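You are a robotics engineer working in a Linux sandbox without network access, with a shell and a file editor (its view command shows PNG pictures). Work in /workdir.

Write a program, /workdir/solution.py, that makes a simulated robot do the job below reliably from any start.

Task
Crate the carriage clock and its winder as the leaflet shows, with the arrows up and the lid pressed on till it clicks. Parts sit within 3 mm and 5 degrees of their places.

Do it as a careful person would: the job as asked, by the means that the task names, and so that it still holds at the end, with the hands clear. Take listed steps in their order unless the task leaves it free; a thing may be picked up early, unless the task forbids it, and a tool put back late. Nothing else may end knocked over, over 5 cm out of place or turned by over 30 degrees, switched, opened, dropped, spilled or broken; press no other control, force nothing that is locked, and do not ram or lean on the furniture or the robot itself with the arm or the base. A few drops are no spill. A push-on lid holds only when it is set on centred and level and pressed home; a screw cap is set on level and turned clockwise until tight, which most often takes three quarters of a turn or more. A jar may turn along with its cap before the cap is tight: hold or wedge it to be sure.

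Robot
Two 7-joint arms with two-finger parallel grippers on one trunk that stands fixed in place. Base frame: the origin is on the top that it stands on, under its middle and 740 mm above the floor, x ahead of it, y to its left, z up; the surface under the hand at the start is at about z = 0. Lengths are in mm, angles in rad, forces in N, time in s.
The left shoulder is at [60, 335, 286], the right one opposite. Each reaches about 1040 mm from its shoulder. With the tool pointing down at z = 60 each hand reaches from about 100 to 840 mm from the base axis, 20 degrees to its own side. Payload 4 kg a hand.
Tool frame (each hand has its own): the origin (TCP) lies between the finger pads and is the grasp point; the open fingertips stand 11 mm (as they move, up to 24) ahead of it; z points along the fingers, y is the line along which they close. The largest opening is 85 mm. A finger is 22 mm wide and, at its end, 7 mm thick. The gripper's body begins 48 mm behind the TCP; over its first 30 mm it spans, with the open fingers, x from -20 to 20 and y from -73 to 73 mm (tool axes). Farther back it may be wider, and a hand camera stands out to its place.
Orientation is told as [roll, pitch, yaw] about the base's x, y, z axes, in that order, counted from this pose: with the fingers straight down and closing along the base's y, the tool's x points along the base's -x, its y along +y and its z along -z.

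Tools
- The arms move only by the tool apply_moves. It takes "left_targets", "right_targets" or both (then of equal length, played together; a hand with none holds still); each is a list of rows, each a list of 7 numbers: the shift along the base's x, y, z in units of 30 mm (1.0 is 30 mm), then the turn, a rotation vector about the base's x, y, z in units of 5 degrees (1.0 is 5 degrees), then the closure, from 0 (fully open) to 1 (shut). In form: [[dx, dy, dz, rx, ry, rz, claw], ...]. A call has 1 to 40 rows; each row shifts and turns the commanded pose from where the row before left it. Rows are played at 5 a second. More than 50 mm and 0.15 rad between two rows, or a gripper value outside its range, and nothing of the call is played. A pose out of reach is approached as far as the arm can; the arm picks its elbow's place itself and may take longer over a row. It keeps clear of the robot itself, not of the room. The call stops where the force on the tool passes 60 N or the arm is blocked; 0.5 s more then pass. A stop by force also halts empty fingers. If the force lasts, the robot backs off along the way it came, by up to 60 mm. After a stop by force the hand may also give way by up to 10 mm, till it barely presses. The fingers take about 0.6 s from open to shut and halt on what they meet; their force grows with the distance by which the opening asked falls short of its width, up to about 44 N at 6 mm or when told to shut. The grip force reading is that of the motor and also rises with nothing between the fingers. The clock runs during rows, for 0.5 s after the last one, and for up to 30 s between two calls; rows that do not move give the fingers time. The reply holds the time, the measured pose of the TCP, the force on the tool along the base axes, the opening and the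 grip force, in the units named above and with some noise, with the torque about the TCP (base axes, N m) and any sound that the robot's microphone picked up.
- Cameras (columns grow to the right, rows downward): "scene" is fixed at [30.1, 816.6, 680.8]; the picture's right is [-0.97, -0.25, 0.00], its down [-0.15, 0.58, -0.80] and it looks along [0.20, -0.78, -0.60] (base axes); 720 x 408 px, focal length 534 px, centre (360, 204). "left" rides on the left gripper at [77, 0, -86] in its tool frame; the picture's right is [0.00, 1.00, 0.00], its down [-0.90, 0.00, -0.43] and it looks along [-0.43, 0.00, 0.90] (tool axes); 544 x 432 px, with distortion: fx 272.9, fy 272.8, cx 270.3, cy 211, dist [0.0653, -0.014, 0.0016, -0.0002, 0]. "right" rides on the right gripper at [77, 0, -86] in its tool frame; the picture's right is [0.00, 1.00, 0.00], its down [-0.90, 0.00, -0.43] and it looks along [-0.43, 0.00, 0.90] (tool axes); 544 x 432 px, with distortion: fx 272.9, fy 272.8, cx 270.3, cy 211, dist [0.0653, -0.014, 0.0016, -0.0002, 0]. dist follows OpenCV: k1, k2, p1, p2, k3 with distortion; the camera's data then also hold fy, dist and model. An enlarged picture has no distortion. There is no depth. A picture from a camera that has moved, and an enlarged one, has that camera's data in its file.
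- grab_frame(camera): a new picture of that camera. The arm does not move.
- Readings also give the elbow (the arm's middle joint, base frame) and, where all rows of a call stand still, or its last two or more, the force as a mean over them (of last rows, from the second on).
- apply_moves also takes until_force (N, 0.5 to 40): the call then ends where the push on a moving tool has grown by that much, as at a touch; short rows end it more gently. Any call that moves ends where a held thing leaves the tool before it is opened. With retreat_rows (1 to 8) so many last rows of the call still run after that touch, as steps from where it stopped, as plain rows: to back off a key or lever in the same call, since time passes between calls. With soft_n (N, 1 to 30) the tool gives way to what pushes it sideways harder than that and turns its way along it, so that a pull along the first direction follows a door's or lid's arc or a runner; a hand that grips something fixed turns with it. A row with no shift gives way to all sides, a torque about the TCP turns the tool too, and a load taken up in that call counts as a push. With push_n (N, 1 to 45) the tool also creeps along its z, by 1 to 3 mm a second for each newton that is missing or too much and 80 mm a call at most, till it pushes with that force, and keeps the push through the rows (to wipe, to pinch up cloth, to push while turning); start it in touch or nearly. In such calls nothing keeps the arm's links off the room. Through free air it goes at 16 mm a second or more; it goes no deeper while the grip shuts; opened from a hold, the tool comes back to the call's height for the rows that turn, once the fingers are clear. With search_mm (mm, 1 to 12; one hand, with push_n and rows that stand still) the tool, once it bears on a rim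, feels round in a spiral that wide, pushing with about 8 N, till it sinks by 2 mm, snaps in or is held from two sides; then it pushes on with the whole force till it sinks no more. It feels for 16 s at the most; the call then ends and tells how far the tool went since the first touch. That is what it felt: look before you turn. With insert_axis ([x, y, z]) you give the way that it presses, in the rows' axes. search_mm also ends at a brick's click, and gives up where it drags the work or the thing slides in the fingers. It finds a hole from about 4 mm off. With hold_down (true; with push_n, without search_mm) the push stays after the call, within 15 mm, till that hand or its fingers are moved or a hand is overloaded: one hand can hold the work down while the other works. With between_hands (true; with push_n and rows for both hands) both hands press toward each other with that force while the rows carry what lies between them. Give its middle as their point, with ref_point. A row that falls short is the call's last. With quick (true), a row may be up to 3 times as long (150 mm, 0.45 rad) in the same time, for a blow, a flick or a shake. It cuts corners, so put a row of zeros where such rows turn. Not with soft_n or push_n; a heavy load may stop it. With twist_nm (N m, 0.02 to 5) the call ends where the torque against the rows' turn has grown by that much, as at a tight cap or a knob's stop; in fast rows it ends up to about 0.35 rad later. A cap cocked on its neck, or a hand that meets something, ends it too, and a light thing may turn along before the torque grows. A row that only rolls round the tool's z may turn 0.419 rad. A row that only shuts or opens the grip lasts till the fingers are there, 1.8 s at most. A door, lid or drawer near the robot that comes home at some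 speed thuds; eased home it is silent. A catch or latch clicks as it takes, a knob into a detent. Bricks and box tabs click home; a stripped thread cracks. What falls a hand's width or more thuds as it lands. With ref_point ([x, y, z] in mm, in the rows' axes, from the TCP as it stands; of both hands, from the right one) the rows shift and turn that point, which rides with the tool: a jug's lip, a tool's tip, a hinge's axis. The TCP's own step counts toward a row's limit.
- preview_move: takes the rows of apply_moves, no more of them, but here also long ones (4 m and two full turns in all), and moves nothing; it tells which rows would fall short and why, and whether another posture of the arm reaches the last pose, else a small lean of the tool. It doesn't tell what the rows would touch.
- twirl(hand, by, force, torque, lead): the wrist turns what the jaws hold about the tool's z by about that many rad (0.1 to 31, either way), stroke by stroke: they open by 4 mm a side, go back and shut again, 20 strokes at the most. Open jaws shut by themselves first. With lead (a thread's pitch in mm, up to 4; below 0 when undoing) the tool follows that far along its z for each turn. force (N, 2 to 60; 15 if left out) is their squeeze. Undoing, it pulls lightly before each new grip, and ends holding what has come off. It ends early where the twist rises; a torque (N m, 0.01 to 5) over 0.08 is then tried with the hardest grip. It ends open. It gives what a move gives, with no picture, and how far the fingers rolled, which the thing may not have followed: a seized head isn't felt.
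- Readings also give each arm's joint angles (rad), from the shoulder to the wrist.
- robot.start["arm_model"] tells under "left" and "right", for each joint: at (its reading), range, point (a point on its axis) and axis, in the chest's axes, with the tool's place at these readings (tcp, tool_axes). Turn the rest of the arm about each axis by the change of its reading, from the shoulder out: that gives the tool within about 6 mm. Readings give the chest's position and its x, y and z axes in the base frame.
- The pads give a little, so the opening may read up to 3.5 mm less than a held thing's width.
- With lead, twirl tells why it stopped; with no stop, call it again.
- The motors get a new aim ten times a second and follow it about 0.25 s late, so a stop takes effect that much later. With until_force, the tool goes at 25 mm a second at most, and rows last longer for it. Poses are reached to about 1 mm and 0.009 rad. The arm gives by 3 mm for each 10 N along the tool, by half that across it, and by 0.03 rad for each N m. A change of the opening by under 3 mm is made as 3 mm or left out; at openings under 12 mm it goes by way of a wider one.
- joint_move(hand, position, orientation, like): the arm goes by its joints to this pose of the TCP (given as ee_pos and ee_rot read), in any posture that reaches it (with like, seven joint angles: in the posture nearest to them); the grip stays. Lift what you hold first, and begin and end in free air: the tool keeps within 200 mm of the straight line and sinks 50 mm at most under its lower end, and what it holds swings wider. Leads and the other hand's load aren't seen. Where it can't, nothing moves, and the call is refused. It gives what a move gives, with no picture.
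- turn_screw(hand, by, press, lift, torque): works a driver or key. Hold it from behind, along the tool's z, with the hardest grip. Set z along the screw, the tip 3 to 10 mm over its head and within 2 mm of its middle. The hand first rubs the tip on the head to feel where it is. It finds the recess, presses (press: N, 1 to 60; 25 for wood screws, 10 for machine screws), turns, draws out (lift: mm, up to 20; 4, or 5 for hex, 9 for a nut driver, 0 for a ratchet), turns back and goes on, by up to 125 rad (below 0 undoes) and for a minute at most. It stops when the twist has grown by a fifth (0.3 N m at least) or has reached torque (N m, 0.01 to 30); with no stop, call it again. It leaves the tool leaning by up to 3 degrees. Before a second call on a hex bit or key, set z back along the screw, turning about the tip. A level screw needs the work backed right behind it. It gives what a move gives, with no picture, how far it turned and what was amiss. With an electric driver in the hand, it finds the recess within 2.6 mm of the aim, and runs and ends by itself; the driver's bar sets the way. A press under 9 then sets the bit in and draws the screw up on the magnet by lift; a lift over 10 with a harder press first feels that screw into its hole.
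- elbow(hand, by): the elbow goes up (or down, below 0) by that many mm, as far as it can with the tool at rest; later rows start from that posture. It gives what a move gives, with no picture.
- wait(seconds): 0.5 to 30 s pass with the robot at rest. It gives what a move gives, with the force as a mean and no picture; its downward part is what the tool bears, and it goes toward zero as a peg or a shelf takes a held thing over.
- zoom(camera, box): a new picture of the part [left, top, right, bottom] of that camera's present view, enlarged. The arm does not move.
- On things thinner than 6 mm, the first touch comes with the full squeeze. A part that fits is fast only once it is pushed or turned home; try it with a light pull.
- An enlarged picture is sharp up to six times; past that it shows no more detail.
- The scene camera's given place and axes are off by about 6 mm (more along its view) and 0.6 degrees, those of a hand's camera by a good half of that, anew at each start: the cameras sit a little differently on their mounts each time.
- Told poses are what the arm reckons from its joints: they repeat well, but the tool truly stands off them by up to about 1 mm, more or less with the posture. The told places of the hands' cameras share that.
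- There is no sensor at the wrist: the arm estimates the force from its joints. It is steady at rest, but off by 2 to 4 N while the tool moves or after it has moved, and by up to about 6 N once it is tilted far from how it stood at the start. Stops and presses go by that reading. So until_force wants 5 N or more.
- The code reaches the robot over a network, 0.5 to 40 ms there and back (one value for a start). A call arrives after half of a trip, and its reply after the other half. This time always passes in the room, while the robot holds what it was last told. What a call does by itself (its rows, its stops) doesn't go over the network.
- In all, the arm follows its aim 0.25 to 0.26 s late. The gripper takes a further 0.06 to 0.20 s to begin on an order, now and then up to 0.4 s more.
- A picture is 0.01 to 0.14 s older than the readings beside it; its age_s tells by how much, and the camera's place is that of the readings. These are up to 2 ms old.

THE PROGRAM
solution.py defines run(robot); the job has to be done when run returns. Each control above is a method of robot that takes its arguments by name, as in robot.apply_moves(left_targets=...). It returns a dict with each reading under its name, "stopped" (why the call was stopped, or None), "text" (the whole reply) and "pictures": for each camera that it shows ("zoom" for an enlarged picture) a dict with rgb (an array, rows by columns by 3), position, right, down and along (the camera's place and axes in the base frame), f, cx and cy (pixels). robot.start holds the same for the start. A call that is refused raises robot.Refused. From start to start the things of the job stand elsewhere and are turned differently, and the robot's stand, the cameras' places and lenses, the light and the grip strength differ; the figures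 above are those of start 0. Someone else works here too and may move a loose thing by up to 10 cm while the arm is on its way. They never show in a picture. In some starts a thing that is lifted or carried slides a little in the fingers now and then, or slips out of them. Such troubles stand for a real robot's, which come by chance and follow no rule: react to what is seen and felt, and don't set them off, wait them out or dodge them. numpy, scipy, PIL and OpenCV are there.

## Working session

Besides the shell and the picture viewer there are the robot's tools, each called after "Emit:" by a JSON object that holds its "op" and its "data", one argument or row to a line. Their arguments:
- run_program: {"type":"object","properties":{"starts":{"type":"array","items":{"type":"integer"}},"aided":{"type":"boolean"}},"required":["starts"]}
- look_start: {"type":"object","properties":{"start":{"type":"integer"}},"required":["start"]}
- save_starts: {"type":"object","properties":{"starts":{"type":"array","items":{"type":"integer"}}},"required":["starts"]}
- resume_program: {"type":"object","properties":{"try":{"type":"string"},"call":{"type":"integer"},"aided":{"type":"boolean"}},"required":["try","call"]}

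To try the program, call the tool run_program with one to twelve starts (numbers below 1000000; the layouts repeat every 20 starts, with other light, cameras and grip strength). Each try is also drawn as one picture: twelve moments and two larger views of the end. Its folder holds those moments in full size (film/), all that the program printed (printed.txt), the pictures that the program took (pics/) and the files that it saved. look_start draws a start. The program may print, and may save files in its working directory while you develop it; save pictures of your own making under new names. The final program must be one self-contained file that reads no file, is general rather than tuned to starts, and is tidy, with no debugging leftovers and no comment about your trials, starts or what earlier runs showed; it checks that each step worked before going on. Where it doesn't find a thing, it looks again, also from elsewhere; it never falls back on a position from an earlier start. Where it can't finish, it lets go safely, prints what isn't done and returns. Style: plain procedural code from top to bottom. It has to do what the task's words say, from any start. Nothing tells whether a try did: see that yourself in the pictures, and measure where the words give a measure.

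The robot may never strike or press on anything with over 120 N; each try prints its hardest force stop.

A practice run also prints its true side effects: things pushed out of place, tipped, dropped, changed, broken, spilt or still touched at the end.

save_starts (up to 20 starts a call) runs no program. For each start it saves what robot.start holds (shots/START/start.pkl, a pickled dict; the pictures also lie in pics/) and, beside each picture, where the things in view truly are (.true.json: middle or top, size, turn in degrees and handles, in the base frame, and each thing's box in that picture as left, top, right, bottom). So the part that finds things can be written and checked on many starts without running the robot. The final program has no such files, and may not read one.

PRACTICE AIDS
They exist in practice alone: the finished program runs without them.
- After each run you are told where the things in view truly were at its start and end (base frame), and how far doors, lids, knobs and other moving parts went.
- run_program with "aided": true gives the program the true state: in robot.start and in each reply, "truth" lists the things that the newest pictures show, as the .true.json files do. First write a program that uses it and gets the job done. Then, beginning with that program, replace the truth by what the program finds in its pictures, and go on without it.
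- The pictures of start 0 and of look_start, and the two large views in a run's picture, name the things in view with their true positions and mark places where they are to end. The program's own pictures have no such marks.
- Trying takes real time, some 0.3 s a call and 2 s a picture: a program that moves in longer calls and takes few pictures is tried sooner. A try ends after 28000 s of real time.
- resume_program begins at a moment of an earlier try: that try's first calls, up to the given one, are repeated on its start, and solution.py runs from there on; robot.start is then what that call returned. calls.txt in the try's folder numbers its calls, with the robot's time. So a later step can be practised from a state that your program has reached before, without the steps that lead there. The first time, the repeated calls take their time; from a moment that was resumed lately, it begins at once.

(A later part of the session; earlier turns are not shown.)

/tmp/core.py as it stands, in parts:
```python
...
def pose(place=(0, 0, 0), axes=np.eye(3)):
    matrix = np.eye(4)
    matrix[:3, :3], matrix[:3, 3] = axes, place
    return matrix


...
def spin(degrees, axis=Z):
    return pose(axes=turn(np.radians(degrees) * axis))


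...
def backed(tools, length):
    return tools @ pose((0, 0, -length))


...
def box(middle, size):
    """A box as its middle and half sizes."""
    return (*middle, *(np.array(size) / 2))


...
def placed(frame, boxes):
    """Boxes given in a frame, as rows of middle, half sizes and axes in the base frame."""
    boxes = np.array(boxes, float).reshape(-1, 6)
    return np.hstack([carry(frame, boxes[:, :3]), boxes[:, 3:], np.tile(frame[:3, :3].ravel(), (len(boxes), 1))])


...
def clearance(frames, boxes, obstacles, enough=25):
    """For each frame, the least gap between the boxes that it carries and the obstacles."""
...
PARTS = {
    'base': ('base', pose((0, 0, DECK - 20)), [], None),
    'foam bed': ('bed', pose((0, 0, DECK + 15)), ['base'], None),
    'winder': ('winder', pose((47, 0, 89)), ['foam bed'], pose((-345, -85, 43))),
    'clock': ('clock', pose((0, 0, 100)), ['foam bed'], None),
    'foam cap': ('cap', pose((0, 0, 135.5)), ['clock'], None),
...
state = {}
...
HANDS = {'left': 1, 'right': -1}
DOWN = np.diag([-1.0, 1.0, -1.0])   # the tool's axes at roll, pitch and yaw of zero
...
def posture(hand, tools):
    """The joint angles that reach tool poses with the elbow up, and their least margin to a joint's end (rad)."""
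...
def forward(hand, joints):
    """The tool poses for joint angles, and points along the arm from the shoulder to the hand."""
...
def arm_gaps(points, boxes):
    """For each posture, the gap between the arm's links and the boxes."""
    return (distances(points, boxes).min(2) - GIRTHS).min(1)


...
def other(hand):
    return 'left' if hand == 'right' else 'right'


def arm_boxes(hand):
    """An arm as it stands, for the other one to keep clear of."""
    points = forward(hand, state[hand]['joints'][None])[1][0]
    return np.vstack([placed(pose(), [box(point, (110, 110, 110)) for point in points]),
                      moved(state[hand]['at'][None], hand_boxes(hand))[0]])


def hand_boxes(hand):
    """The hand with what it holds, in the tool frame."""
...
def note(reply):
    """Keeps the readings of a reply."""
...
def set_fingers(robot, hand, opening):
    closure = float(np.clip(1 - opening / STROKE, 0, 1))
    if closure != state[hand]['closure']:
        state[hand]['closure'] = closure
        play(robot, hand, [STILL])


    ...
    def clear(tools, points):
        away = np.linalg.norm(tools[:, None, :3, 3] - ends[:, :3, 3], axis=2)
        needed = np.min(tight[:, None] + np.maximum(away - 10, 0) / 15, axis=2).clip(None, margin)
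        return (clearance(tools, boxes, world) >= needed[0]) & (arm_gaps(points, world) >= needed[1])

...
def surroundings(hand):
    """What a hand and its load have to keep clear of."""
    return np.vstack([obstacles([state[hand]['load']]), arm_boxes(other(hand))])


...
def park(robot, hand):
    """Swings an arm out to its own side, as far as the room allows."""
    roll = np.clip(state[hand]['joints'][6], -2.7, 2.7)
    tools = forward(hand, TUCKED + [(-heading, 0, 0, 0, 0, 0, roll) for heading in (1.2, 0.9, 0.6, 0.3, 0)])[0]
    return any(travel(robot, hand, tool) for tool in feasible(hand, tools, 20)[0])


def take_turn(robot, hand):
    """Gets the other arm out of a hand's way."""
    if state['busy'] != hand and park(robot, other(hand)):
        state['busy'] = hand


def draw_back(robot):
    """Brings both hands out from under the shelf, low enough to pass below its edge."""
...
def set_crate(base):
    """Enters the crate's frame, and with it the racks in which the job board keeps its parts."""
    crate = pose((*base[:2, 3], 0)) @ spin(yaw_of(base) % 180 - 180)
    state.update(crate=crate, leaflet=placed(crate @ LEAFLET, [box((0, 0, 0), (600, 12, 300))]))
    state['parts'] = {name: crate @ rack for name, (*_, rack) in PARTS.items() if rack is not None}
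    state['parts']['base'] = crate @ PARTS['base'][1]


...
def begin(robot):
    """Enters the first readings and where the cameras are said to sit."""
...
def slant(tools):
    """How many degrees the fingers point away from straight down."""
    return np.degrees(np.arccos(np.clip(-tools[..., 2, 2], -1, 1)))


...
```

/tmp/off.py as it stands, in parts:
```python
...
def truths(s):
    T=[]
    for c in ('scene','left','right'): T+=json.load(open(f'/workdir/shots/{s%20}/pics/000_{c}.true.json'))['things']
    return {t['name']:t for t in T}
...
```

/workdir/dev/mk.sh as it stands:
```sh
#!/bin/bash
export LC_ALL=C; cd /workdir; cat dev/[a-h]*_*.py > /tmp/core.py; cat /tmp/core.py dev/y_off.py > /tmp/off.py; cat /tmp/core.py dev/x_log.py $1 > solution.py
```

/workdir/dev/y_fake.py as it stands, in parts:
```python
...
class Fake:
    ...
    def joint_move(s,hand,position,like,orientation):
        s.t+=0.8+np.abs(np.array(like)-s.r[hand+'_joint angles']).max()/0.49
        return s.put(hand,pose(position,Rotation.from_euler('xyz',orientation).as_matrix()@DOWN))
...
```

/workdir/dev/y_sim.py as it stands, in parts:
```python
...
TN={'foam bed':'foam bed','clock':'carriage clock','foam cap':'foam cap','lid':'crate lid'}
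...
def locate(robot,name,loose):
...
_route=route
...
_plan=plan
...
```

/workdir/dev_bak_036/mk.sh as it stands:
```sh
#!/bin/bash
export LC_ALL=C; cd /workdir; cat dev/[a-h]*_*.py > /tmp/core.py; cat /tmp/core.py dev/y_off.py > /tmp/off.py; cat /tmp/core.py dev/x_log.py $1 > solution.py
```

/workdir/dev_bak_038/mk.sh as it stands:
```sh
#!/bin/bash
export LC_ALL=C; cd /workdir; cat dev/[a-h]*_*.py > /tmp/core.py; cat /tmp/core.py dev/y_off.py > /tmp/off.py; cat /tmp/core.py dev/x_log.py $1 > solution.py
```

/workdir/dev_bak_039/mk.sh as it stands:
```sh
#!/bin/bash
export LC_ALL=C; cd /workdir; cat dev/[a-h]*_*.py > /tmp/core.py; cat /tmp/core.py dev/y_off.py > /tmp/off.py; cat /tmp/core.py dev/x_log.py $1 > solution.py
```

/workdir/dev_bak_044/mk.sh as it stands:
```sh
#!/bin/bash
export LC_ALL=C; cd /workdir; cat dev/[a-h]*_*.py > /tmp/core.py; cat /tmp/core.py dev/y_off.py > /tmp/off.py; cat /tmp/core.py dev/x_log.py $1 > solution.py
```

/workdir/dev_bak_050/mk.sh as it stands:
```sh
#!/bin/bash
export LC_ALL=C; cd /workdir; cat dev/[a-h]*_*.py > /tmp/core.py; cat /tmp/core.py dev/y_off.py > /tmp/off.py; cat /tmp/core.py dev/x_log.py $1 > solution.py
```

View /tmp/m1.png

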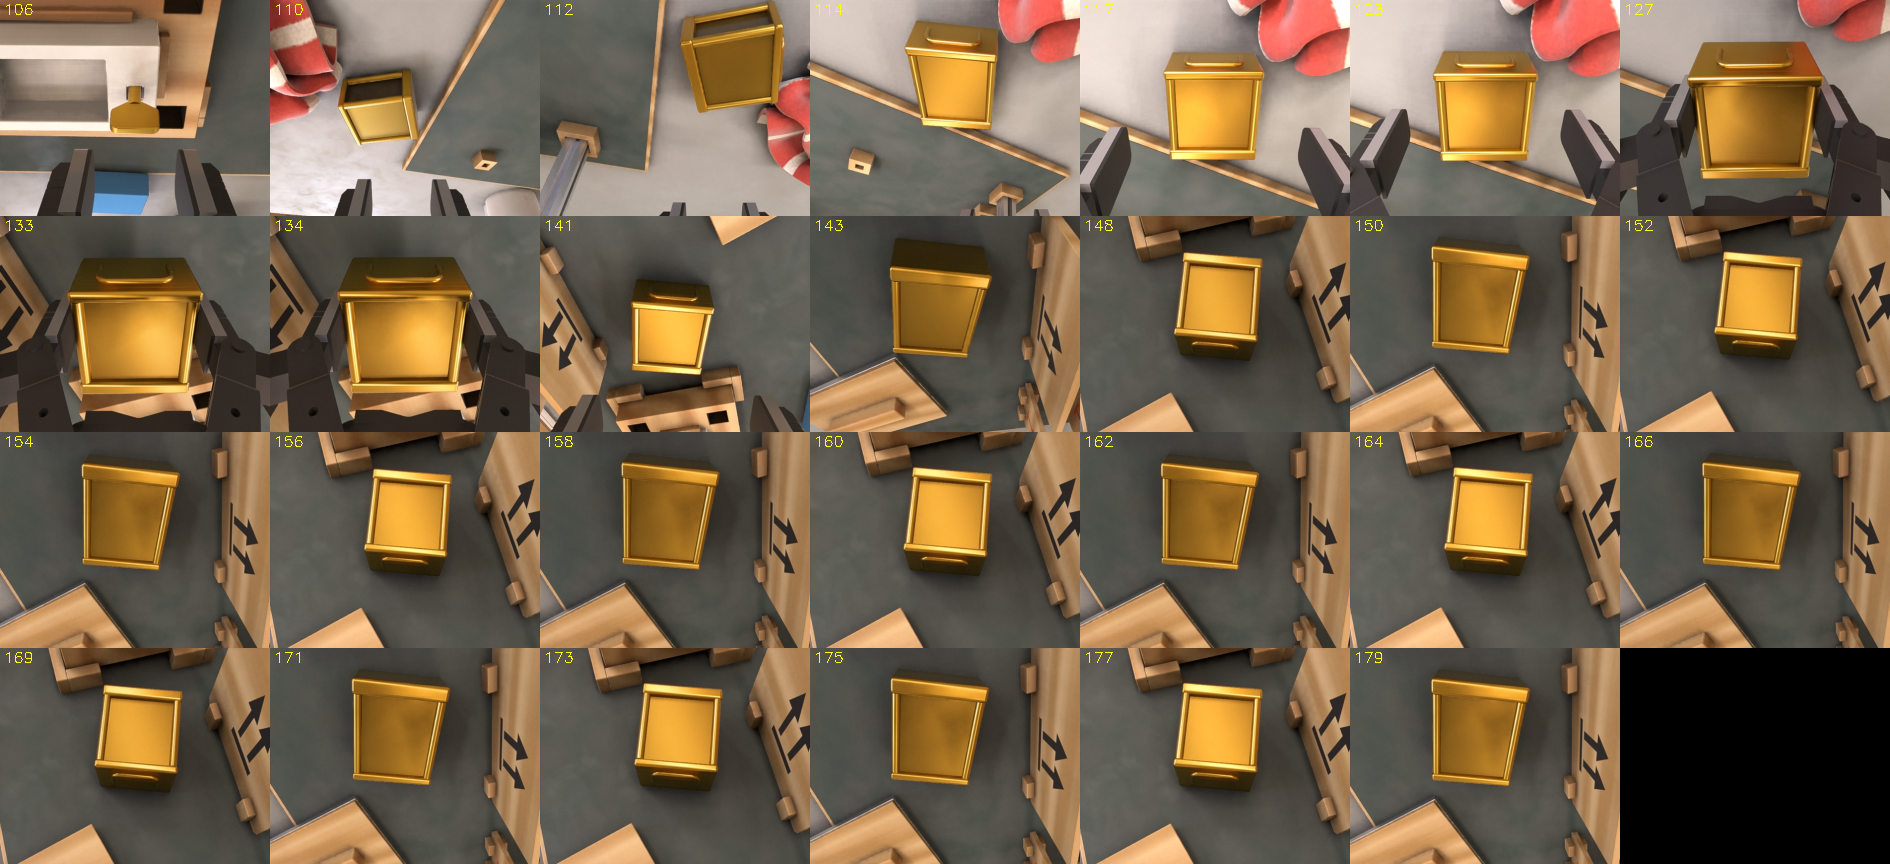

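```bash
cd /workdir; cat dev/y_off.py; echo ------; cat dev/y_fake.py; echo -----; cat dev/y_sim.py; echo ----; cat dev/x_log.py | cut -c1-260
```

```text
# offline helpers
import pickle,glob,json,time,sys
from PIL import Image
np.set_printoptions(precision=2,suppress=True,linewidth=170)
NONE=np.zeros((0,15))
def load(f,opening=None):
    q=pickle.load(open(f,'rb'))
    if 'at' in q: 
        v=dict(q); v['rgb']=(cv2.imdecode(q['rgb'],1) if q['rgb'].ndim==1 else q['rgb']).astype(np.float32); return v
    v=dict(q); v.update(rgb=q['rgb'].astype(np.float32),at=pose(q['position'],np.c_[q['right'],q['down'],q['along']]),centre=np.array([q['cx'],q['cy']]))
    v['hand']=moved(q['tool'][None],gripper(opening))[0] if opening is not None else NONE
    return v
def draw(v,items,zoom=2,blockers=NONE,gain=1.):
    im=cv2.resize(np.clip(v['rgb']*gain,0,255).astype(np.uint8),None,fx=zoom,fy=zoom,interpolation=cv2.INTER_CUBIC)
    for sh,fr,col in items:
        p,_=seen_edges(v,sh,fr,np.vstack([blockers,v['hand']]))
        for u in project(v,p)[0]: cv2.circle(im,tuple(int(round(c*8)) for c in (u+.5)*zoom-.5),10,col,-1,cv2.LINE_AA,3)
    return im
def sheet(ims,cols,out='/tmp/m1.png'):
    h=max(i.shape[0] for i in ims); w=max(i.shape[1] for i in ims); M=np.zeros((h*((len(ims)+cols-1)//cols),w*cols,3),np.uint8)
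    for k,i in enumerate(ims): M[k//cols*h:k//cols*h+i.shape[0],k%cols*w:k%cols*w+i.shape[1]]=i
    Image.fromarray(M).save(out)
def brief(T): return np.r_[T[:3,3],Rotation.from_matrix(T[:3,:3]).as_euler('xyz',degrees=True)].round(2)
def truths(s):
    T=[]
    for c in ('scene','left','right'): T+=json.load(open(f'/workdir/shots/{s%20}/pics/000_{c}.true.json'))['things']
    return {t['name']:t for t in T}
def view_of(run,i): return load(glob.glob(f'/workdir/runs/{run}*/v{i:03d}.pkl')[0])
def fits_of(run): return pickle.load(open(glob.glob(f'/workdir/runs/{run}*/fits.pkl')[0],'rb'))
def restore(v):
    state.clear(); state.update(v['state']); state.setdefault('chance',np.random.default_rng(0))
def showfit(run,k,zoom=1,which=None):
    f=fits_of(run)[k]; sh=f['shape']
    return [draw(view_of(run,i),[(sh,f['result'][0],(255,0,255))],zoom,f['blockers']) for i in f['views'][which or slice(None)]]
def prof(v,frame,a,b,w=(0,0,0),thr=4,res=0.05):
    from scipy.ndimage import gaussian_filter1d as g
    from scipy.signal import find_peaks
    a=np.array(a,float);b=np.array(b,float);L=np.linalg.norm(b-a);s=np.arange(0,L,res); acc=0
    for k in np.linspace(-1,1,15):
        u=project(v,carry(frame,a+np.outer(s/L,b-a)+k*np.array(w)))[0]
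        acc=acc+cv2.remap(v['rgb'],u[None].astype(np.float32),None,cv2.INTER_CUBIC)[0]/15
    d=g(acc,0.12/res,axis=0,order=1)/res; m=np.linalg.norm(d,axis=1)
    pk,_=find_peaks(m,height=thr,prominence=thr); i=np.argmax(abs(b-a))
    return [(round(float((a+(b-a)*s[k]/L)[i]),2),int(np.sign(d[k].sum())*m[k])) for k in pk]
def ortho(v,frame,o,u,w,U,W,res=8,gain=1.,tick=5):
    a,b=np.meshgrid(np.arange(U[0],U[1],1/res),np.arange(W[1],W[0],-1/res))
    P=np.array(o,float)+a[...,None]*np.array(u)+b[...,None]*np.array(w)
    im=np.clip(gain*cv2.remap(v['rgb'],project(v,carry(frame,P))[0].astype(np.float32),None,cv2.INTER_CUBIC),0,255).astype(np.uint8)
    for x in range(int(np.ceil(U[0]/tick))*tick,int(U[1]),tick):
        for y in range(int(np.ceil(W[0]/tick))*tick,int(W[1]),tick):
            cv2.circle(im,(int((x-U[0])*res),int((W[1]-y)*res)),2 if x%(2*tick)==0 and y%(2*tick)==0 else 1,(0,255,255) if x*y else (255,0,0),-1)
    return im
------
# kinematic stand-in for the robot, for smoke tests
class Fake:
    class Refused(Exception): pass
    def __init__(s,n):
        s.start=pickle.load(open(f'/workdir/shots/{n}/start.pkl','rb')); T=[]
        for c in ('scene','left','right'): T+=json.load(open(f'/workdir/shots/{n}/pics/000_{c}.true.json'))['things']
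        s.start['truth']=T; s.r={k:v for k,v in s.start.items()}; s.r.update(stopped=None,text=''); s.t=0; s.n=0
    def put(s,h,T):
        s.r[h+'_ee_pos']=T[:3,3].tolist(); s.r[h+'_ee_rot']=Rotation.from_matrix(T[:3,:3]@DOWN).as_euler('xyz').tolist(); s.r[h+'_joint angles']=posture(h,T[None])[0][0].tolist(); s.n+=1; s.r['t']=round(s.t,1); return dict(s.r)
    def joint_move(s,hand,position,like,orientation):
        s.t+=0.8+np.abs(np.array(like)-s.r[hand+'_joint angles']).max()/0.49
        return s.put(hand,pose(position,Rotation.from_euler('xyz',orientation).as_matrix()@DOWN))
    def apply_moves(s,**kw):
        h='left' if 'left_targets' in kw else 'right'; T=pose(s.r[h+'_ee_pos'],Rotation.from_euler('xyz',s.r[h+'_ee_rot']).as_matrix()@DOWN)
        for row in kw[h+'_targets']: T=pose(T[:3,3]+30*np.array(row[:3]),turn(np.radians(5*np.array(row[3:6])))@T[:3,:3]); s.t+=.2
        s.t+=.5; s.r[h+'_opening']=85*(1-row[6]); return s.put(h,T)
    def zoom(s,camera,box): return dict(pictures=dict(zoom=s.start['pictures'][camera]))
-----
# kinematic dry run of the whole job: python dev/y_sim.py layouts [seed]
exec(open('/tmp/off.py').read()); exec(open('/workdir/dev/y_fake.py').read())
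S={k%20:v for k,v in pickle.load(open('/workdir/dev/survey.pkl','rb')).items()}
TN={'foam bed':'foam bed','clock':'carriage clock','foam cap':'foam cap','lid':'crate lid'}
OUT=[]; PROB=[]
see_part=lambda *a:True
see_site=lambda *a:state['crate']
see_load=lambda r,h:state[h]['load'] is not None
look=lambda *a,**k:None
def insert(robot,hand,place):
    shift_hand(robot,hand,raised(place,shape_of(state[hand]['load']).get('short',0))@inverse(state[hand]['grip'])); return True
def check(robot,hand,name,site,place): state['parts'][name]=place; return 'placed'
def squeeze(robot,hand,name):
    arm,frame=state[hand],state['parts'][name]; set_fingers(robot,hand,arm['width']); arm.update(load=name,grip=inverse(arm['at'])@frame)
def locate(robot,name,loose):
    shape,frame=shape_of(name),state['parts'][name]; n=0
    level=unit(frame[:3,:3].T[np.argsort(np.abs(frame[2,:3])-0.2*np.array([1,0,2]))[:2]]*(1,1,0))
    for side in (level[0],-level[0],level[1],-level[1]):
        n+=bool(go_and_see(robot,corners_of(name)[1::2],150+max(shape['size']),unit(Z+0.7*side),[name]))
        if n==2: break
    else: OUT.append('NOVIEW')
    state['parts'][name]=resting(shape,frame[None])[0]
    return True
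_route=route
def route(hand,end,world,margin):
    t=time.process_time(); r=_route(hand,end,world,margin); t=time.process_time()-t
    if r is None or t>.7: PROB.append((pickle.dumps({k:({a:b for a,b in x.items() if a!='lens'} if k in HANDS else x) for k,x in state.items()}),hand,end,world))
    if r is None and margin<10: OUT.append('X'+hand[0]+'L'*bool(state[hand]['load']))
    return r
_plan=plan
def plan(name):
    t=time.process_time(); f,final=_plan(name); t=time.process_time()-t
    if not f: OUT.append(name+':NONE')
    else:
        h,g,w,o,G=f[0]; sl=slant(state['parts'][name]@g),slant(G@g)
        if max(sl)>25 or not final: OUT.append(f'{name[-5:]}:{h[0]} n{len(f)} w{w} o{o:.0f} {sl[0]:.0f}/{sl[1]:.0f}'+('' if final else ' '+str(brief(inverse(state["crate"])@G)[[0,1,5]].round().astype(int).tolist()))+(f' {t:.0f}s' if t>3 else ''))
    return f,final
def simulate(n,seed):
    OUT.clear(); T=truths(n); R=Fake(n); begin(R); draw_back(R); rng=np.random.default_rng(seed*100+n); state['chance']=rng
    set_crate(pose((*T['crate base']['centre'][:2],34))@spin(-90))
    if 'crate leaflet' in T: state['leaflet']=placed(pose((*T['crate leaflet']['centre'][:2],0))@spin(-90)@pose((0,0,132.5))@spin(-27,X),[box((0,0,0),(430,12,300))])
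    for k,tn in TN.items():
        t=T[tn]; F=pose(t['centre'])@spin(t['yaw'])
        if t['tilt']>80: F=F@spin(180*(seed%2))@spin(-90 if n in(3,5) else 90,X)
        elif t['tilt'] and n in S:
            F=max((search([dict(v,rgb=v['rgb'].astype(np.float32))],shape_of(k),things([k])) for v in S[n][2:7]),key=lambda e:e[1])[0]
            if np.linalg.norm(F[:3,3]-t['centre'])>12: F=pose(t['centre'])@spin(t['yaw'])
        state['parts'][k]=F
    if seed>1:
        k=rng.choice(list(TN))
        for _ in range(50):
            F=resting(shape_of(k),(pose(np.r_[rng.uniform(-70,70,2),0])@state['parts'][k]@spin(0))[None])
            if clearance(F,placed(pose(),shape_of(k)['hull']),things([k]))[0]>8: state['parts'][k]=F[0]; OUT.append('moved '+k); break
    t0=time.process_time()
    for name in list(PARTS)[1:]:
        if not install(R,name): OUT.append(name+' FAILED'); break
    for h in HANDS:
        if not park(R,h): OUT.append('NOPARK')
    return f"{n}/{seed} t{R.t:.0f} cpu{time.process_time()-t0:.0f} "+' | '.join(OUT),list(PROB)
def job(a): PROB.clear(); return simulate(*a)
if __name__=='__main__':
    from multiprocessing import Pool
    allp=[]
    for line,p in Pool(2).imap(job,[(n,s) for n in eval(sys.argv[1]) for s in eval(sys.argv[2])]): print(line,flush=True); allp+=p
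    pickle.dump(allp,open('/tmp/probs.pkl','wb'))
----


# ======== development logging
import pickle, time
np.set_printoptions(precision=2,suppress=True,linewidth=200)
LOG=open('log.txt','w',buffering=1); CL={'n':0,'t':0,'v':0,'res':[]}
def brief(T): return np.r_[T[:3,3],Rotation.from_matrix(T[:3,:3]).as_euler('xyz',degrees=True)].round(2)
def loc(T): return brief(inverse(state['crate'])@T) if state.get('crate') is not None else brief(T)
def log(*a): print(f"[{CL['n']} {CL['t']:.0f}]",*a,file=LOG)
class Spy:
    def __init__(s,r): s.r=r; s.start=r.start; s.Refused=r.Refused
    def __getattr__(s,k):
        def f(**kw):
            CL['n']+=1
            try: r=getattr(s.r,k)(**kw)
            except s.Refused as e: log('REFUSED',k,str(e)[:200]); raise
            CL['t']=r.get('t',CL['t'])
            if k not in('zoom','grab_frame'):
                h=kw.get('hand') or ('left' if 'left_targets' in kw else 'right')
                extra=[l[:150] for l in r['text'].split('\n') if l and not l.startswith(('left_','right_','chest','t:','left joints','right joints','stops so far','Played','played','Pictures','pictures'))]
                p=np.array(r[h+'_ee_pos']); p=carry(inverse(state['crate']),p) if state.get('crate') is not None else p
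                log('   ',k[:5],h[0],p.round(1),'F',r[h+'_contact_force'],'o',r[h+'_opening'],{a:b for a,b in kw.items() if a in('until_force','push_n')} or '','STOP'*bool(r['stopped']),extra or '')
            return r
        return f
def wrap(name,show):
    f=globals()[name]
    def g(*a,**k):
        t=time.process_time(); r=f(*a,**k); m=show(r,*a,**k)
        if m is not None: log(name,m,f'{time.process_time()-t:.1f}s' if time.process_time()-t>1 else '')
        return r
    globals()[name]=g
def _look(v,robot,hand,points=None):
    CL['v']+=1; v['id']=CL['v']
    q=dict(v,rgb=cv2.imencode('.jpg',v['rgb'].astype(np.uint8),[1,96,cv2.IMWRITE_JPEG_SAMPLING_FACTOR,cv2.IMWRITE_JPEG_SAMPLING_FACTOR_444])[1].ravel(),who=hand,state={k:({a:b for a,b in x.items() if a!='lens'} if k in HANDS else x) for k,x in state.items()})
    pickle.dump(q,open(f"v{CL['v']:03d}.pkl",'wb'))
wrap('look',_look)
FITS=[]
def _fit(r,views,shape,frame,spread,blockers,pivot=None,roam=True):
    import sys
    who=sys._getframe(2).f_code.co_name
    if who=='refit': who=sys._getframe(4).f_code.co_name
    if who in('search','<listcomp>','calibrate') or who=='right_way_round' and (r[1]<.45 or shape['size'][2]>5): return None
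    FITS.append(dict(who=who,views=[v.get('id') for v in views],shape={k:shape[k] for k in('size','solids','edges')},frame=frame,spread=spread,blockers=blockers.astype(np.float32),pivot=pivot,result=r))
    if sys._getframe(2).f_code.co_name=='refit': CL['tries']=CL.get('tries',[])+[(len(FITS)-1,round(float(r[1]),2),r[2],r[0])]; CL['who']=who; CL['from']=frame; return None
    return f"#{len(FITS)-1} {who} v{[v.get('id') for v in views]} sup {r[1]:.2f} n {r[2]} d {np.round(apart(frame,r[0]),2)} {loc(r[0])}"
wrap('fit',_fit)
def _refit(r,views,name,*a,**k):
    T=CL.pop('tries'); P=state['parts'][name]; k=[t for t in T if t[3] is P] or T
    return f"#{k[0][0]} {CL['who']} v{[v.get('id') for v in views]} {'' if r else 'UNSEEN '}sup {[t[1] for t in T]} n {k[0][2]} d {np.round(apart(CL['from'],P),1)} {loc(P).round(1)}"
wrap('refit',_refit)
wrap('search',lambda r,views,shape,b:f"{shape['size']} v{[v.get('id') for v in views]} {r[1]:.2f} {loc(r[0])}")
wrap('calibrate',lambda r,robot,hand:f"{hand} {r}")
wrap('plan',lambda r,name:f"{name} n {len(r[0])} final {r[1]} "+(f"{r[0][0][0]} w {r[0][0][2]} o {r[0][0][3]} slant {slant(state['parts'][name]@r[0][0][1]):.0f}/{slant(r[0][0][4]@r[0][0][1]):.0f} goal {loc(r[0][0][4])}" if r[0] else ''))
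wrap('travel',lambda r,*a:None if r else 'FAILED')
wrap('lower',lambda r,robot,hand,h,*a:f"to {h:.1f} F {state[hand]['force']} o {state[hand]['opening']} part {loc(state[hand]['at']@state[hand]['grip']).round(1)}")
for _n in ('inspect','pick','slides_in','drops_on','clicks_home','pressed_down'): wrap(_n,lambda r,*a,**k:f"-> {r}")
def _mp(r,robot,name,skip):
    CL['res'].append(name.replace('foam ','').replace(' panel','').replace('post ','p')+':'+r[0]); return f"{name} ==> {r}"
wrap('move_part',_mp)
_run=run
def run(robot):
    try: _run(Spy(robot))
    finally:
        pickle.dump(FITS,open('fits.pkl','wb')); print(' '.join(CL['res']),'t',round(CL['t']),'pics',CL['v'],'cpu',round(time.process_time()))
```

```bash
cd /workdir; cat > /tmp/r246.py <<'E'
import os; os.environ['OMP_NUM_THREADS']=os.environ['OPENBLAS_NUM_THREADS']='1'
src=open('/workdir/dev/y_sim.py').read().split("if __name__")[0]; exec(src)
n=6; T=truths(n); R=Fake(n); begin(R); draw_back(R)
set_crate(pose((*T['crate base']['centre'][:2],34))@spin(-90))
state['leaflet']=placed(pose((*T['crate leaflet']['centre'][:2],0))@spin(-90)@pose((0,0,132.5))@spin(-27,X),[box((0,0,0),(430,12,300))])
for k,tn in TN.items():
    t=T[tn]; state['parts'][k]=pose(t['centre'])@spin(t['yaw'])
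for k in ('foam bed','winder'): state['parts'][k]=state['crate']@PARTS[k][1]
for h in HANDS: park(R,h)
for y in (-20,160):
  for s in (90,-90):
    F=pose((265,-51,34))@spin(y)@spin(s,X)
    print('yaw',y,s,'z',F[:3,2].round(2),'y',F[:3,1].round(2))
    state['parts']['clock']=F
    if F[2,1]<0: continue
    locate(R,'clock',True)
    opts,final=_plan('clock'); print(len(opts),final,state['busy'])
    for h,g,w,o,G in opts[:24:3]:
        take_turn(R,h); set_fingers(R,h,o); t=time.process_time()
        end=backed(F@g,55); W=surroundings(h)
        r=[_route(h,end,W,m) is not None for m in (15,7)]
        j,mg=posture(h,end[None])
        print(h,w,o,slant(F@g).round(),r,'gap',clearance(end[None],hand_boxes(h),W).round(1),'arm',arm_gaps(forward(h,j)[1],W).round(1),'armother',arm_gaps(forward(h,j)[1],arm_boxes(other(h))).round(1),mg.round(2),j[0].round(2),round(time.process_time()-t,1))
E
python3 /tmp/r246.py
```

```text
yaw -20 90 z [-0.34 -0.94  0.  ] y [0. 0. 1.]
15 False right
left 62 84.0 45.0 [True, True] gap [21.2] arm [9.2] armother [55.3] [0.32] [ 1.4   1.14  0.    0.98  0.36  1.72 -2.7 ] 0.5
left 62 84.0 45.0 [True, True] gap [25.] arm [9.2] armother [50.9] [0.3] [ 1.4   1.13  0.    0.98  0.36  1.74 -2.69] 0.5
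left 62 84.0 45.0 [True, True] gap [12.7] arm [16.3] armother [58.6] [0.35] [ 1.39  1.11  0.    1.04  0.37  1.69 -2.7 ] 0.4
left 62 84.0 45.0 [True, True] gap [21.2] arm [9.2] armother [55.3] [0.32] [ 1.4   1.14  0.    0.98  0.36  1.72 -2.7 ] 0.5
left 62 84.0 45.0 [True, True] gap [18.4] arm [16.4] armother [53.5] [0.34] [ 1.39  1.1   0.    1.04  0.37  1.7  -2.7 ] 0.5
yaw -20 -90 z [0.34 0.94 0.  ] y [ 0.  0. -1.]
yaw 160 90 z [0.34 0.94 0.  ] y [-0. -0.  1.]
79 False left
left 72 85.0 0.0 [True, True] gap [25.] arm [85.9] armother [210.4] [0.64] [1.08 0.57 0.   1.86 0.   0.72 2.41] 0.1
left 72 85.0 0.0 [True, True] gap [25.] arm [84.9] armother [215.2] [0.69] [ 1.06  0.58  0.    1.82  0.    0.74 -0.71] 0.1
left 72 85.0 0.0 [True, True] gap [25.] arm [85.9] armother [210.4] [0.67] [ 1.08  0.57  0.    1.86  0.    0.72 -0.73] 0.1
left 72 85.0 0.0 [True, True] gap [25.] arm [84.9] armother [215.2] [0.62] [1.06 0.58 0.   1.82 0.   0.74 2.43] 0.1
left 72 85.0 0.0 [True, True] gap [25.] arm [85.9] armother [210.4] [0.64] [1.08 0.57 0.   1.86 0.   0.72 2.41] 0.1
left 62 70.0 0.0 [True, True] gap [12.3] arm [86.1] armother [210.1] [0.68] [ 1.08  0.56  0.    1.85  0.    0.73 -2.3 ] 0.1
left 72 85.0 0.0 [True, True] gap [25.] arm [87.] armother [206.4] [0.65] [ 1.1   0.55  0.    1.89  0.    0.7  -0.75] 0.1
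left 72 85.0 0.0 [True, True] gap [25.] arm [87.] armother [206.4] [0.65] [1.1  0.55 0.   1.89 0.   0.7  2.39] 0.1
yaw 160 -90 z [-0.34 -0.94  0.  ] y [-0. -0. -1.]
```

```bash
cd /workdir; bash dev/mk.sh; cat dev/lg dev/odd
```

```text
#!/bin/bash
# lg RUN [from-regex] [lines] [all]
f=$(ls -d /workdir/runs/$1*/log.txt | head -1)
if [ -n "$4" ]; then cat $f; else grep -v "^\[[0-9 ]*\]     \(joint\|apply\).* o [0-9.]* *\({[^}]*}\)\? *$" $f; fi | sed -n "/${2:-.}/,\$p" | sed 's/  */ /g; s/\[ /[/g; s/ \]/]/g; s/\. / /g' | cut -c1-190 | head -${3:-60}
#!/bin/bash
# unusual events of runs
for r in /workdir/runs/$1*; do echo "$(basename $r) $(tail -1 $r/printed.txt)"; grep -h "STOP\|REFUSED\|FAILED\|UNSEEN\|heard\|-> False\|==> \(again\|stuck\)" $r/log.txt | grep -v "o 0.0 {'until_force': 8} STOP\|'push_n': 25} *\['heard: snap" | sed 's/  */ /g; s/the commanded pose.*//' | cut -c1-150 | head -${2:-12}; done
```

Emit:
{"op": "run_program", "data": {
  "starts": [246]
}}

```text
start 246: the program ran to its end; ended at 865 s after 599 calls; force stops 0; side effects: none; picture: runs/059_start246/film.png
truly, at the start (base frame, mm): foam bed middle [305.0, 332.0, 29.0], turned -88.0 degrees; carriage clock middle [255.0, 629.0, 20.0], turned -155.0 degrees; clock winder middle [200.0, 475.0, 43.0], turned -90.0 degrees; foam cap middle [109.0, 111.0, 20.0], turned 85.0 degrees; corner post middle [385.0, 300.0, 78.0], turned -90.0 degrees; corner post middle [385.0, 365.0, 78.0], turned -90.0 degrees; corner post middle [385.0, 430.0, 78.0], turned -90.0 degrees; corner post middle [385.0, 495.0, 78.0], turned -90.0 degrees; long panel middle [400.0, -80.0, 61.0], turned -90.0 degrees; short panel middle [400.0, -225.0, 61.0], turned -90.0 degrees; long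 panel middle [345.0, -80.0, 61.0], turned -90.0 degrees; short panel middle [345.0, -225.0, 61.0], turned -90.0 degrees; crate lid middle [141.0, -185.0, 31.0], turned -165.0 degrees; crate base middle [285.0, 130.0, 37.0], turned -90.0 degrees; crate leaflet middle [556.0, 143.0, 133.0], turned -91.0 degrees; crate job board middle [285.0, 130.0, 15.0], turned -90.0 degrees
truly, at the end (base frame, mm): foam bed middle [285.0, 130.0, 69.0], turned -89.0 degrees; carriage clock middle [284.0, 129.0, 100.0], turned -89.0 degrees; clock winder middle [286.0, 83.0, 89.0], turned -90.0 degrees; foam cap middle [284.0, 128.0, 135.0], turned -89.0 degrees; corner post middle [328.0, 58.0, 90.0], turned -90.0 degrees; corner post middle [328.0, 202.0, 90.0], turned -90.0 degrees; corner post middle [242.0, 58.0, 90.0], turned -90.0 degrees; corner post middle [242.0, 202.0, 90.0], turned 180.0 degrees; long panel middle [242.0, 130.0, 101.0], turned -90.0 degrees; short panel middle [285.0, 59.0, 101.0], turned 0.0 degrees; long panel middle [328.0, 130.0, 101.0], turned -90.0 degrees; crate lid middle [285.0, 130.0, 158.0], turned -90.0 degrees; orange t-shirt middle [271.0, -471.0, 32.0], its own corners (two of the hem, then the upper outer ends) [[186.0, -485.0, 2.0], [263.0, -467.0, 1.0], [319.0, -569.0, 1.0], [214.0, -397.0, 1.0]], the middle of its top edge [361.0, -499.0, 2.0], 20% lying open; towel middle [273.0, 786.0, 21.0], its own corners [[236.0, 759.0, 3.0], [322.0, 681.0, 3.0], [301.0, 942.0, 5.0], [138.0, 787.0, 4.0]], 30% lying open
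The clock is crated and the lid is on.
bed:p winder:p clock:l clock:l clock:p cap:l cap:l cap:l cap:p p1:p p2:p p3:p p4:p far:p near:p left:p right:p lid:p t 864 pics 190 cpu 64
```

```bash
cd /workdir; dev/lg 059_start246 "foam cap\|(84, 58" 5 | head -3; grep -n "plan \|==> \|FAILED\|REFUSED\|UNSEEN\|-> False" runs/059_start246/log.txt | cut -c1-190 | head -40
cat > /tmp/res.py <<'E'

def run(robot):
    state.clear(); state.update({hand: dict(load=None, closure=0.0) for hand in HANDS}); note(robot.start)
    print({h:(state[h]['joints'].round(2),state[h]['at'][:3,3].round()) for h in HANDS}); print(robot.start['stopped'], robot.start['text'][-400:])
    for j in ([1.4,1.14,0,.98,.36,1.72,-2.7],[1.39,1.1,0,1.04,.37,1.7,-2.7]):
        c=forward('left',np.array([j]))[0][0]; print(c[:3,3].round())
        try:
            r=robot.joint_move(hand='left',position=c[:3,3].tolist(),like=j,orientation=Rotation.from_matrix(c[:3,:3]@DOWN).as_euler('xyz').tolist()); print(r['stopped'],r['left_ee_pos'],r['left_joint angles'])
        except robot.Refused as e: print('REF',e)
E
cat /tmp/core.py /tmp/res.py > solution.py
```

```text
[13 22] search (84, 58, 23) v[5] 0.73 [19.42 -176.47 19.46 15.42 1.6 -5.49] 1.1s
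[13 22] search (176, 118, 34) v[5] 0.00 [137.28 -26.14 73.52 2.22 -0.1 -90.11] 
[15 28] search (176, 118, 34) v[6] 0.59 [317.33 -144.52 30.58 -0.16 -0.66 105.03] 
32:[23 48] plan foam bed n 9 final True right w 27 o 49.0 slant 0/0 goal [ 0.  0. 69.  0.  0.  0.] 
60:[49 87] move_part foam bed ==> placed 
61:[49 87] plan winder n 26 final True left w 24 o 46.0 slant 15/15 goal [47.  0. 89.  0.  0.  0.] 
95:[79 128] move_part winder ==> placed 
120:[87 148] plan clock n 92 final False left w 62 o 84.0 slant 0/0 goal [180.   -20.    34.    90.     0.    70.08] 2.2s
149:[112 192] move_part clock ==> lost 3.2s
162:[116 200] plan clock n 20 final False left w 62 o 84.0 slant 45/45 goal [-380.     -0.     50.      0.      0.     89.93] 
165:[119 210] REFUSED joint_move it found no way there; nothing moved
166:[119 210] travel FAILED 
167:[120 210] REFUSED joint_move it found no way there; nothing moved
168:[120 210] travel FAILED 
169:[121 210] REFUSED joint_move it found no way there; nothing moved
170:[121 210] travel FAILED 
171:[122 210] REFUSED joint_move it found no way there; nothing moved
172:[122 210] travel FAILED 
205:[151 249] move_part clock ==> lost 1.6s
218:[155 258] plan clock n 38 final True left w 40 o 62.0 slant 0/0 goal [  0.   0. 100.   0.   0.   0.] 
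256:[189 305] move_part clock ==> placed 1.1s
263:[193 318] plan foam cap n 18 final True right w 58 o 80.0 slant 21/15 goal [  0.    0.  135.5   0.    0.    0. ] 
284:[216 354] refit #108 see_load v[62] UNSEEN sup [0.04, 0.14, 0.17, 0.29] n 108 d [0. 0.] [  20.  -177.    63.3   15.8    1.4   -4.6] 
287:[218 357] pick -> False 
288:[218 357] move_part foam cap ==> lost 
297:[224 368] plan foam cap n 16 final True right w 58 o 80.0 slant 23/15 goal [  0.    0.  135.5   0.    0.    0. ] 
303:[232 378] refit #115 see_part v[68] UNSEEN sup [0.02, 0.04, 0.22, 0.34] n 132 d [0. 0.] [  19.2 -170.7   21.4   18.6    1.6   -4.5] 
304:[232 378] move_part foam cap ==> lost 
313:[238 390] plan foam cap n 12 final True right w 58 o 80.0 slant 15/15 goal [  0.    0.  135.5   0.    0.    0. ] 
328:[255 409] refit #124 see_load v[76] UNSEEN sup [0.04, 0.19, 0.24, 0.34] n 108 d [0. 0.] [  20.4 -250.4   54.4    0.4   -0.6   -1.2] 
331:[257 412] pick -> False 
332:[257 412] move_part foam cap ==> lost 
339:[261 426] plan foam cap n 12 final True right w 58 o 80.0 slant 15/15 goal [  0.    0.  135.5   0.    0.    0. ] 
372:[292 475] move_part foam cap ==> placed 
373:[292 475] plan post 1 n 268 final True left w 20 o 42.0 slant 0/0 goal [72.  43.  89.5  0.   0.   0. ] 
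411:[326 520] move_part post 1 ==> placed 
412:[326 520] plan post 2 n 160 final True left w 20 o 42.0 slant 0/0 goal [-72.   43.   89.5   0.    0.    0. ] 
444:[354 549] move_part post 2 ==> placed 
445:[354 549] plan post 3 n 148 final True left w 20 o 42.0 slant 0/0 goal [ 72.  -43.   89.5   0.    0.    0. ] 
482:[387 588] move_part post 3 ==> placed 
483:[387 588] plan post 4 n 119 final True left w 20 o 42.0 slant 0/0 goal [-72.  -43.   89.5   0.    0.  -90. ] 
518:[418 627] move_part post 4 ==> placed 
519:[418 627] plan far panel n 34 final True left w 5 o 27.0 slant 0/0 goal [  0.  43. 101.   0.   0.   0.] 
```

Emit:
{"op": "resume_program", "data": {
  "try": "058_start246",
  "call": 146
}}

```text
start 246: the program ran to its end; ended at 252 s after 2 calls; force stops 0; side effects: none; picture: runs/060_start246/film.png
truly, at the start (base frame, mm): foam bed middle [305.0, 332.0, 29.0], turned -88.0 degrees; carriage clock middle [255.0, 629.0, 20.0], turned -155.0 degrees; clock winder middle [200.0, 475.0, 43.0], turned -90.0 degrees; foam cap middle [109.0, 111.0, 20.0], turned 85.0 degrees; corner post middle [385.0, 300.0, 78.0], turned -90.0 degrees; corner post middle [385.0, 365.0, 78.0], turned -90.0 degrees; corner post middle [385.0, 430.0, 78.0], turned -90.0 degrees; corner post middle [385.0, 495.0, 78.0], turned -90.0 degrees; long panel middle [400.0, -80.0, 61.0], turned -90.0 degrees; short panel middle [400.0, -225.0, 61.0], turned -90.0 degrees; long panel middle [345.0, -80.0, 61.0], turned -90.0 degrees; short panel middle [345.0, -225.0, 61.0], turned -90.0 degrees; crate lid middle [141.0, -185.0, 31.0], turned -165.0 degrees; crate base middle [285.0, 130.0, 37.0], turned -90.0 degrees; crate leaflet middle [556.0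, 143.0, 133.0], turned -91.0 degrees; crate job board middle [285.0, 130.0, 15.0], turned -90.0 degrees
truly, at the end (base frame, mm): foam bed middle [285.0, 130.0, 69.0], turned -89.0 degrees; carriage clock middle [265.0, -51.0, 34.0], turned -20.0 degrees; clock winder middle [286.0, 83.0, 89.0], turned -89.0 degrees; foam cap middle [109.0, 111.0, 20.0], turned 85.0 degrees; corner post middle [385.0, 300.0, 78.0], turned -90.0 degrees; corner post middle [385.0, 365.0, 78.0], turned -90.0 degrees; corner post middle [385.0, 430.0, 78.0], turned -90.0 degrees; corner post middle [385.0, 495.0, 78.0], turned -90.0 degrees; long panel middle [400.0, -80.0, 61.0], turned -90.0 degrees; short panel middle [400.0, -225.0, 61.0], turned -90.0 degrees; long panel middle [345.0, -80.0, 61.0], turned -90.0 degrees; short panel middle [345.0, -225.0, 61.0], turned -90.0 degrees; crate lid middle [141.0, -185.0, 31.0], turned -165.0 degrees; crate base middle [285.0, 130.0, 37.0], turned -90.0 degrees; crate job board middle [285.0, 130.0, 15.0], turned -90.0 degrees; orange t-shirt middle [271.0, -471.0, 32.0], its own corners (two of the hem, then the upper outer ends) [[186.0, -485.0, 2.0], [263.0, -467.0, 1.0], [319.0, -569.0, 1.0], [214.0, -397.0, 1.0]], the middle of its top edge [361.0, -499.0, 2.0], 20% lying open
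{'left': (array([ 1.26,  0.82,  0.02,  1.32,  0.08,  1.55, -2.38]), array([216., -54., 140.])), 'right': (array([-1.12, -0.12,  0.08,  2.07,  0.01,  1.19,  2.09]), array([ 148., -555.,  278.]))}
None ight_ee_pos: [147.8, -555.4, 278.0]
right_ee_rot: [0.002, 0.003, -2.248]
right_contact_force: [3.1, -0.6, -1.3]
right_wrist_torque: [0.22, 0.47, -0.02]
right_opening: 35.4
right_finger_force: 0.1
right_joint angles: [-1.121, -0.122, 0.079, 2.07, 0.007, 1.192, 2.089]
right_elbow: [33.1, -286.1, 703.0]
chest position: [0.1, -0.0, 285.9]
chest axes: [[1.0, 0.0, 0.0], [0.0, 1.0, 0.0], [0.0, 0.0, 1.0]]
[ 245. -107.   77.]
REF it found no way there; nothing moved
[250. -95.  88.]
REF it found no way there; nothing moved
```

```bash
cd /workdir; cp /tmp/core.py solution.py; sed -n 263,340p runs/059_start246/log.txt | sed 's/  */ /g; s/\[ /[/g' | cut -c1-170 | grep -v "joint" ; dev/vs 059_start246 5 60 61 62 63 64 68 69 74 75 76
```

```text
[193 318] plan foam cap n 18 final True right w 58 o 80.0 slant 21/15 goal [0. 0. 135.5 0. 0. 0. ] 
[196 330] apply r [685.4 -139.3 277.9] F [3.4, 0.0, -0.4] o 80.2 
[203 339] fit #105 see_site v[57, 58, 59] sup 0.90 n 326 d [1.08 0.92] [0.35 -1.02 -0.07 0.07 -0.12 0.91] 
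[206 343] refit #106 see_part v[60] sup [1.0] n 132 d [1.2 0.5] [18.7 -177.1 18.6 16.1 1.1 -4.6] 
[207 345] apply r [8. -188.4 60.6] F [1.6, 0.4, 1.1] o 80.2 
[208 346] apply r [7.9 -187.6 60.9] F [-1.1, 2.0, 0.7] o 80.2 
[209 347] apply r [7.6 -187.9 61.2] F [1.1, -0.5, 0.2] o 80.2 
[210 348] apply r [8.2 -188. 59.6] F [2.0, 0.2, -0.2] o 80.2 
[211 349] apply r [7.4 -188.6 61.2] F [2.3, -0.3, -0.3] o 80.2 
[212 349] refit #107 see_part v[61] sup [1.0] n 132 d [0.4 0.3] [19.1 -177.1 18.8 15.9 0.9 -4.7] 
[213 352] apply r [16.4 -180.1 30.3] F [-0.2, 0.9, 2.2] o 80.2 {'until_force': 12} 
[214 353] apply r [16.4 -180.5 30.4] F [0.0, 0.8, 2.2] o 53.7 
[215 354] apply r [17.4 -180.1 75. ] F [1.3, -0.1, -0.7] o 53.0 STOP ['stopped in row 6 (right hand): the held thing left the tool; the commanded pose is now the measured
[216 354] refit #108 see_load v[62] UNSEEN sup [0.04, 0.14, 0.17, 0.29] n 108 d [0. 0.] [20. -177. 63.3 15.8 1.4 -4.6] 
[217 356] apply r [17.5 -180. 75. ] F [0.1, -0.3, -0.2] o 66.3 
[218 357] apply r [5. -191.4 117. ] F [1.0, 0.9, -2.0] o 66.3 
[218 357] pick -> False 
[218 357] move_part foam cap ==> lost 
[224 368] search (84, 58, 23) v[63, 64] 0.93 [19.24 -170.72 21.4 18.56 1.55 -4.49] 3.0s
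[224 368] fit #112 evidence v[] sup 0.00 n 0 d [0. 0.] [19.24 -170.72 21.4 18.56 1.55 -4.49] 
[224 368] fit #113 evidence v[63, 64] sup 0.00 n 288 d [0. 0.] [19.24 -170.72 21.4 -161.44 1.55 -4.49] 
[224 368] inspect -> True 3.3s
[224 368] plan foam cap n 16 final True right w 58 o 80.0 slant 23/15 goal [0. 0. 135.5 0. 0. 0. ] 
[225 372] apply r [8.3 -178.4 179.9] F [-0.1, -0.9, -1.4] o 80.2 
[229 374] fit #114 see_site v[65, 66, 67] sup 0.90 n 330 d [0.96 1.01] [0.09 -0.94 -0.15 0.1 -0.06 1. ] 
[232 378] refit #115 see_part v[68] UNSEEN sup [0.02, 0.04, 0.22, 0.34] n 132 d [0. 0.] [19.2 -170.7 21.4 18.6 1.6 -4.5] 
[232 378] move_part foam cap ==> lost 
[238 390] search (84, 58, 23) v[69, 70] 0.92 [19.47 -250.31 11.73 0.79 -0.46 -1.28] 3.0s
[238 390] fit #119 evidence v[] sup 0.00 n 0 d [0. 0.] [19.47 -250.31 11.73 0.79 -0.46 -1.28] 
[238 390] fit #120 evidence v[69, 70] sup 0.00 n 288 d [0. 0.] [19.47 -250.31 11.73 -179.21 -0.46 -1.28] 
[238 390] inspect -> True 3.1s
[238 390] plan foam cap n 12 final True right w 58 o 80.0 slant 15/15 goal [0. 0. 135.5 0. 0. 0. ] 
[242 395] fit #121 see_site v[71, 72, 73] sup 0.91 n 315 d [0.92 0.99] [-0.07 -0.91 -0.11 0.09 -0.08 0.98] 
[245 399] refit #122 see_part v[74] sup [1.0] n 132 d [1.7 0.3] [19.9 -250.5 10.1 0.5 -0.4 -1.3] 
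[246 400] apply r [9.1 -250.3 53.2] F [0.3, -1.3, 1.8] o 80.2 
[247 401] apply r [8.2 -250.8 53. ] F [1.2, -0.3, 0.5] o 80.2 
[248 402] apply r [8.9 -250.4 54.3] F [1.0, -0.6, 0.4] o 80.2 
[249 403] apply r [8.6 -250.4 52.9] F [0.2, 0.5, 1.9] o 80.2 
[250 404] apply r [9.1 -251. 53.9] F [1.8, -1.0, 0.9] o 80.2 
[251 404] refit #123 see_part v[75] sup [1.0] n 132 d [0.3 0.2] [20. -250.7 10.2 0.4 -0.6 -1.2] 
[252 407] apply r [17.2 -250.1 21.1] F [1.0, 0.1, 1.3] o 80.2 {'until_force': 12} 
[253 408] apply r [17. -250.2 22.5] F [1.1, -0.7, 1.1] o 53.7 
[254 409] apply r [17.4 -250.4 66.7] F [1.3, -1.1, -1.3] o 53.0 STOP ['stopped in row 6 (right hand): the held thing left the tool; the commanded pose is now the measured
[255 409] refit #124 see_load v[76] UNSEEN sup [0.04, 0.19, 0.24, 0.34] n 108 d [0. 0.] [20.4 -250.4 54.4 0.4 -0.6 -1.2] 
[256 411] apply r [17.4 -250.3 66.6] F [1.2, -1.1, -1.3] o 66.3 
[257 412] apply r [5.2 -250.7 109.9] F [2.2, -0.8, -1.1] o 66.3 
[257 412] pick -> False 
[257 412] move_part foam cap ==> lost 
[261 426] search (84, 58, 23) v[77, 78] 0.77 [18.84 -249.95 11.73 -0.76 0.47 -1.24] 3.2s
[261 426] fit #128 evidence v[] sup 0.00 n 0 d [0. 0.] [18.84 -249.95 11.73 -0.76 0.47 -1.24] 
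[261 426] fit #129 evidence v[77, 78] sup 0.00 n 211 d [0. 0.] [18.84 -249.95 11.73 179.24 0.47 -1.24] 
[261 426] inspect -> True 3.4s
[261 426] plan foam cap n 12 final True right w 58 o 80.0 slant 15/15 goal [0. 0. 135.5 0. 0. 0. ] 
[262 430] apply r [9.2 -251.7 171.5] F [1.1, -0.8, 0.4] o 80.2 
```

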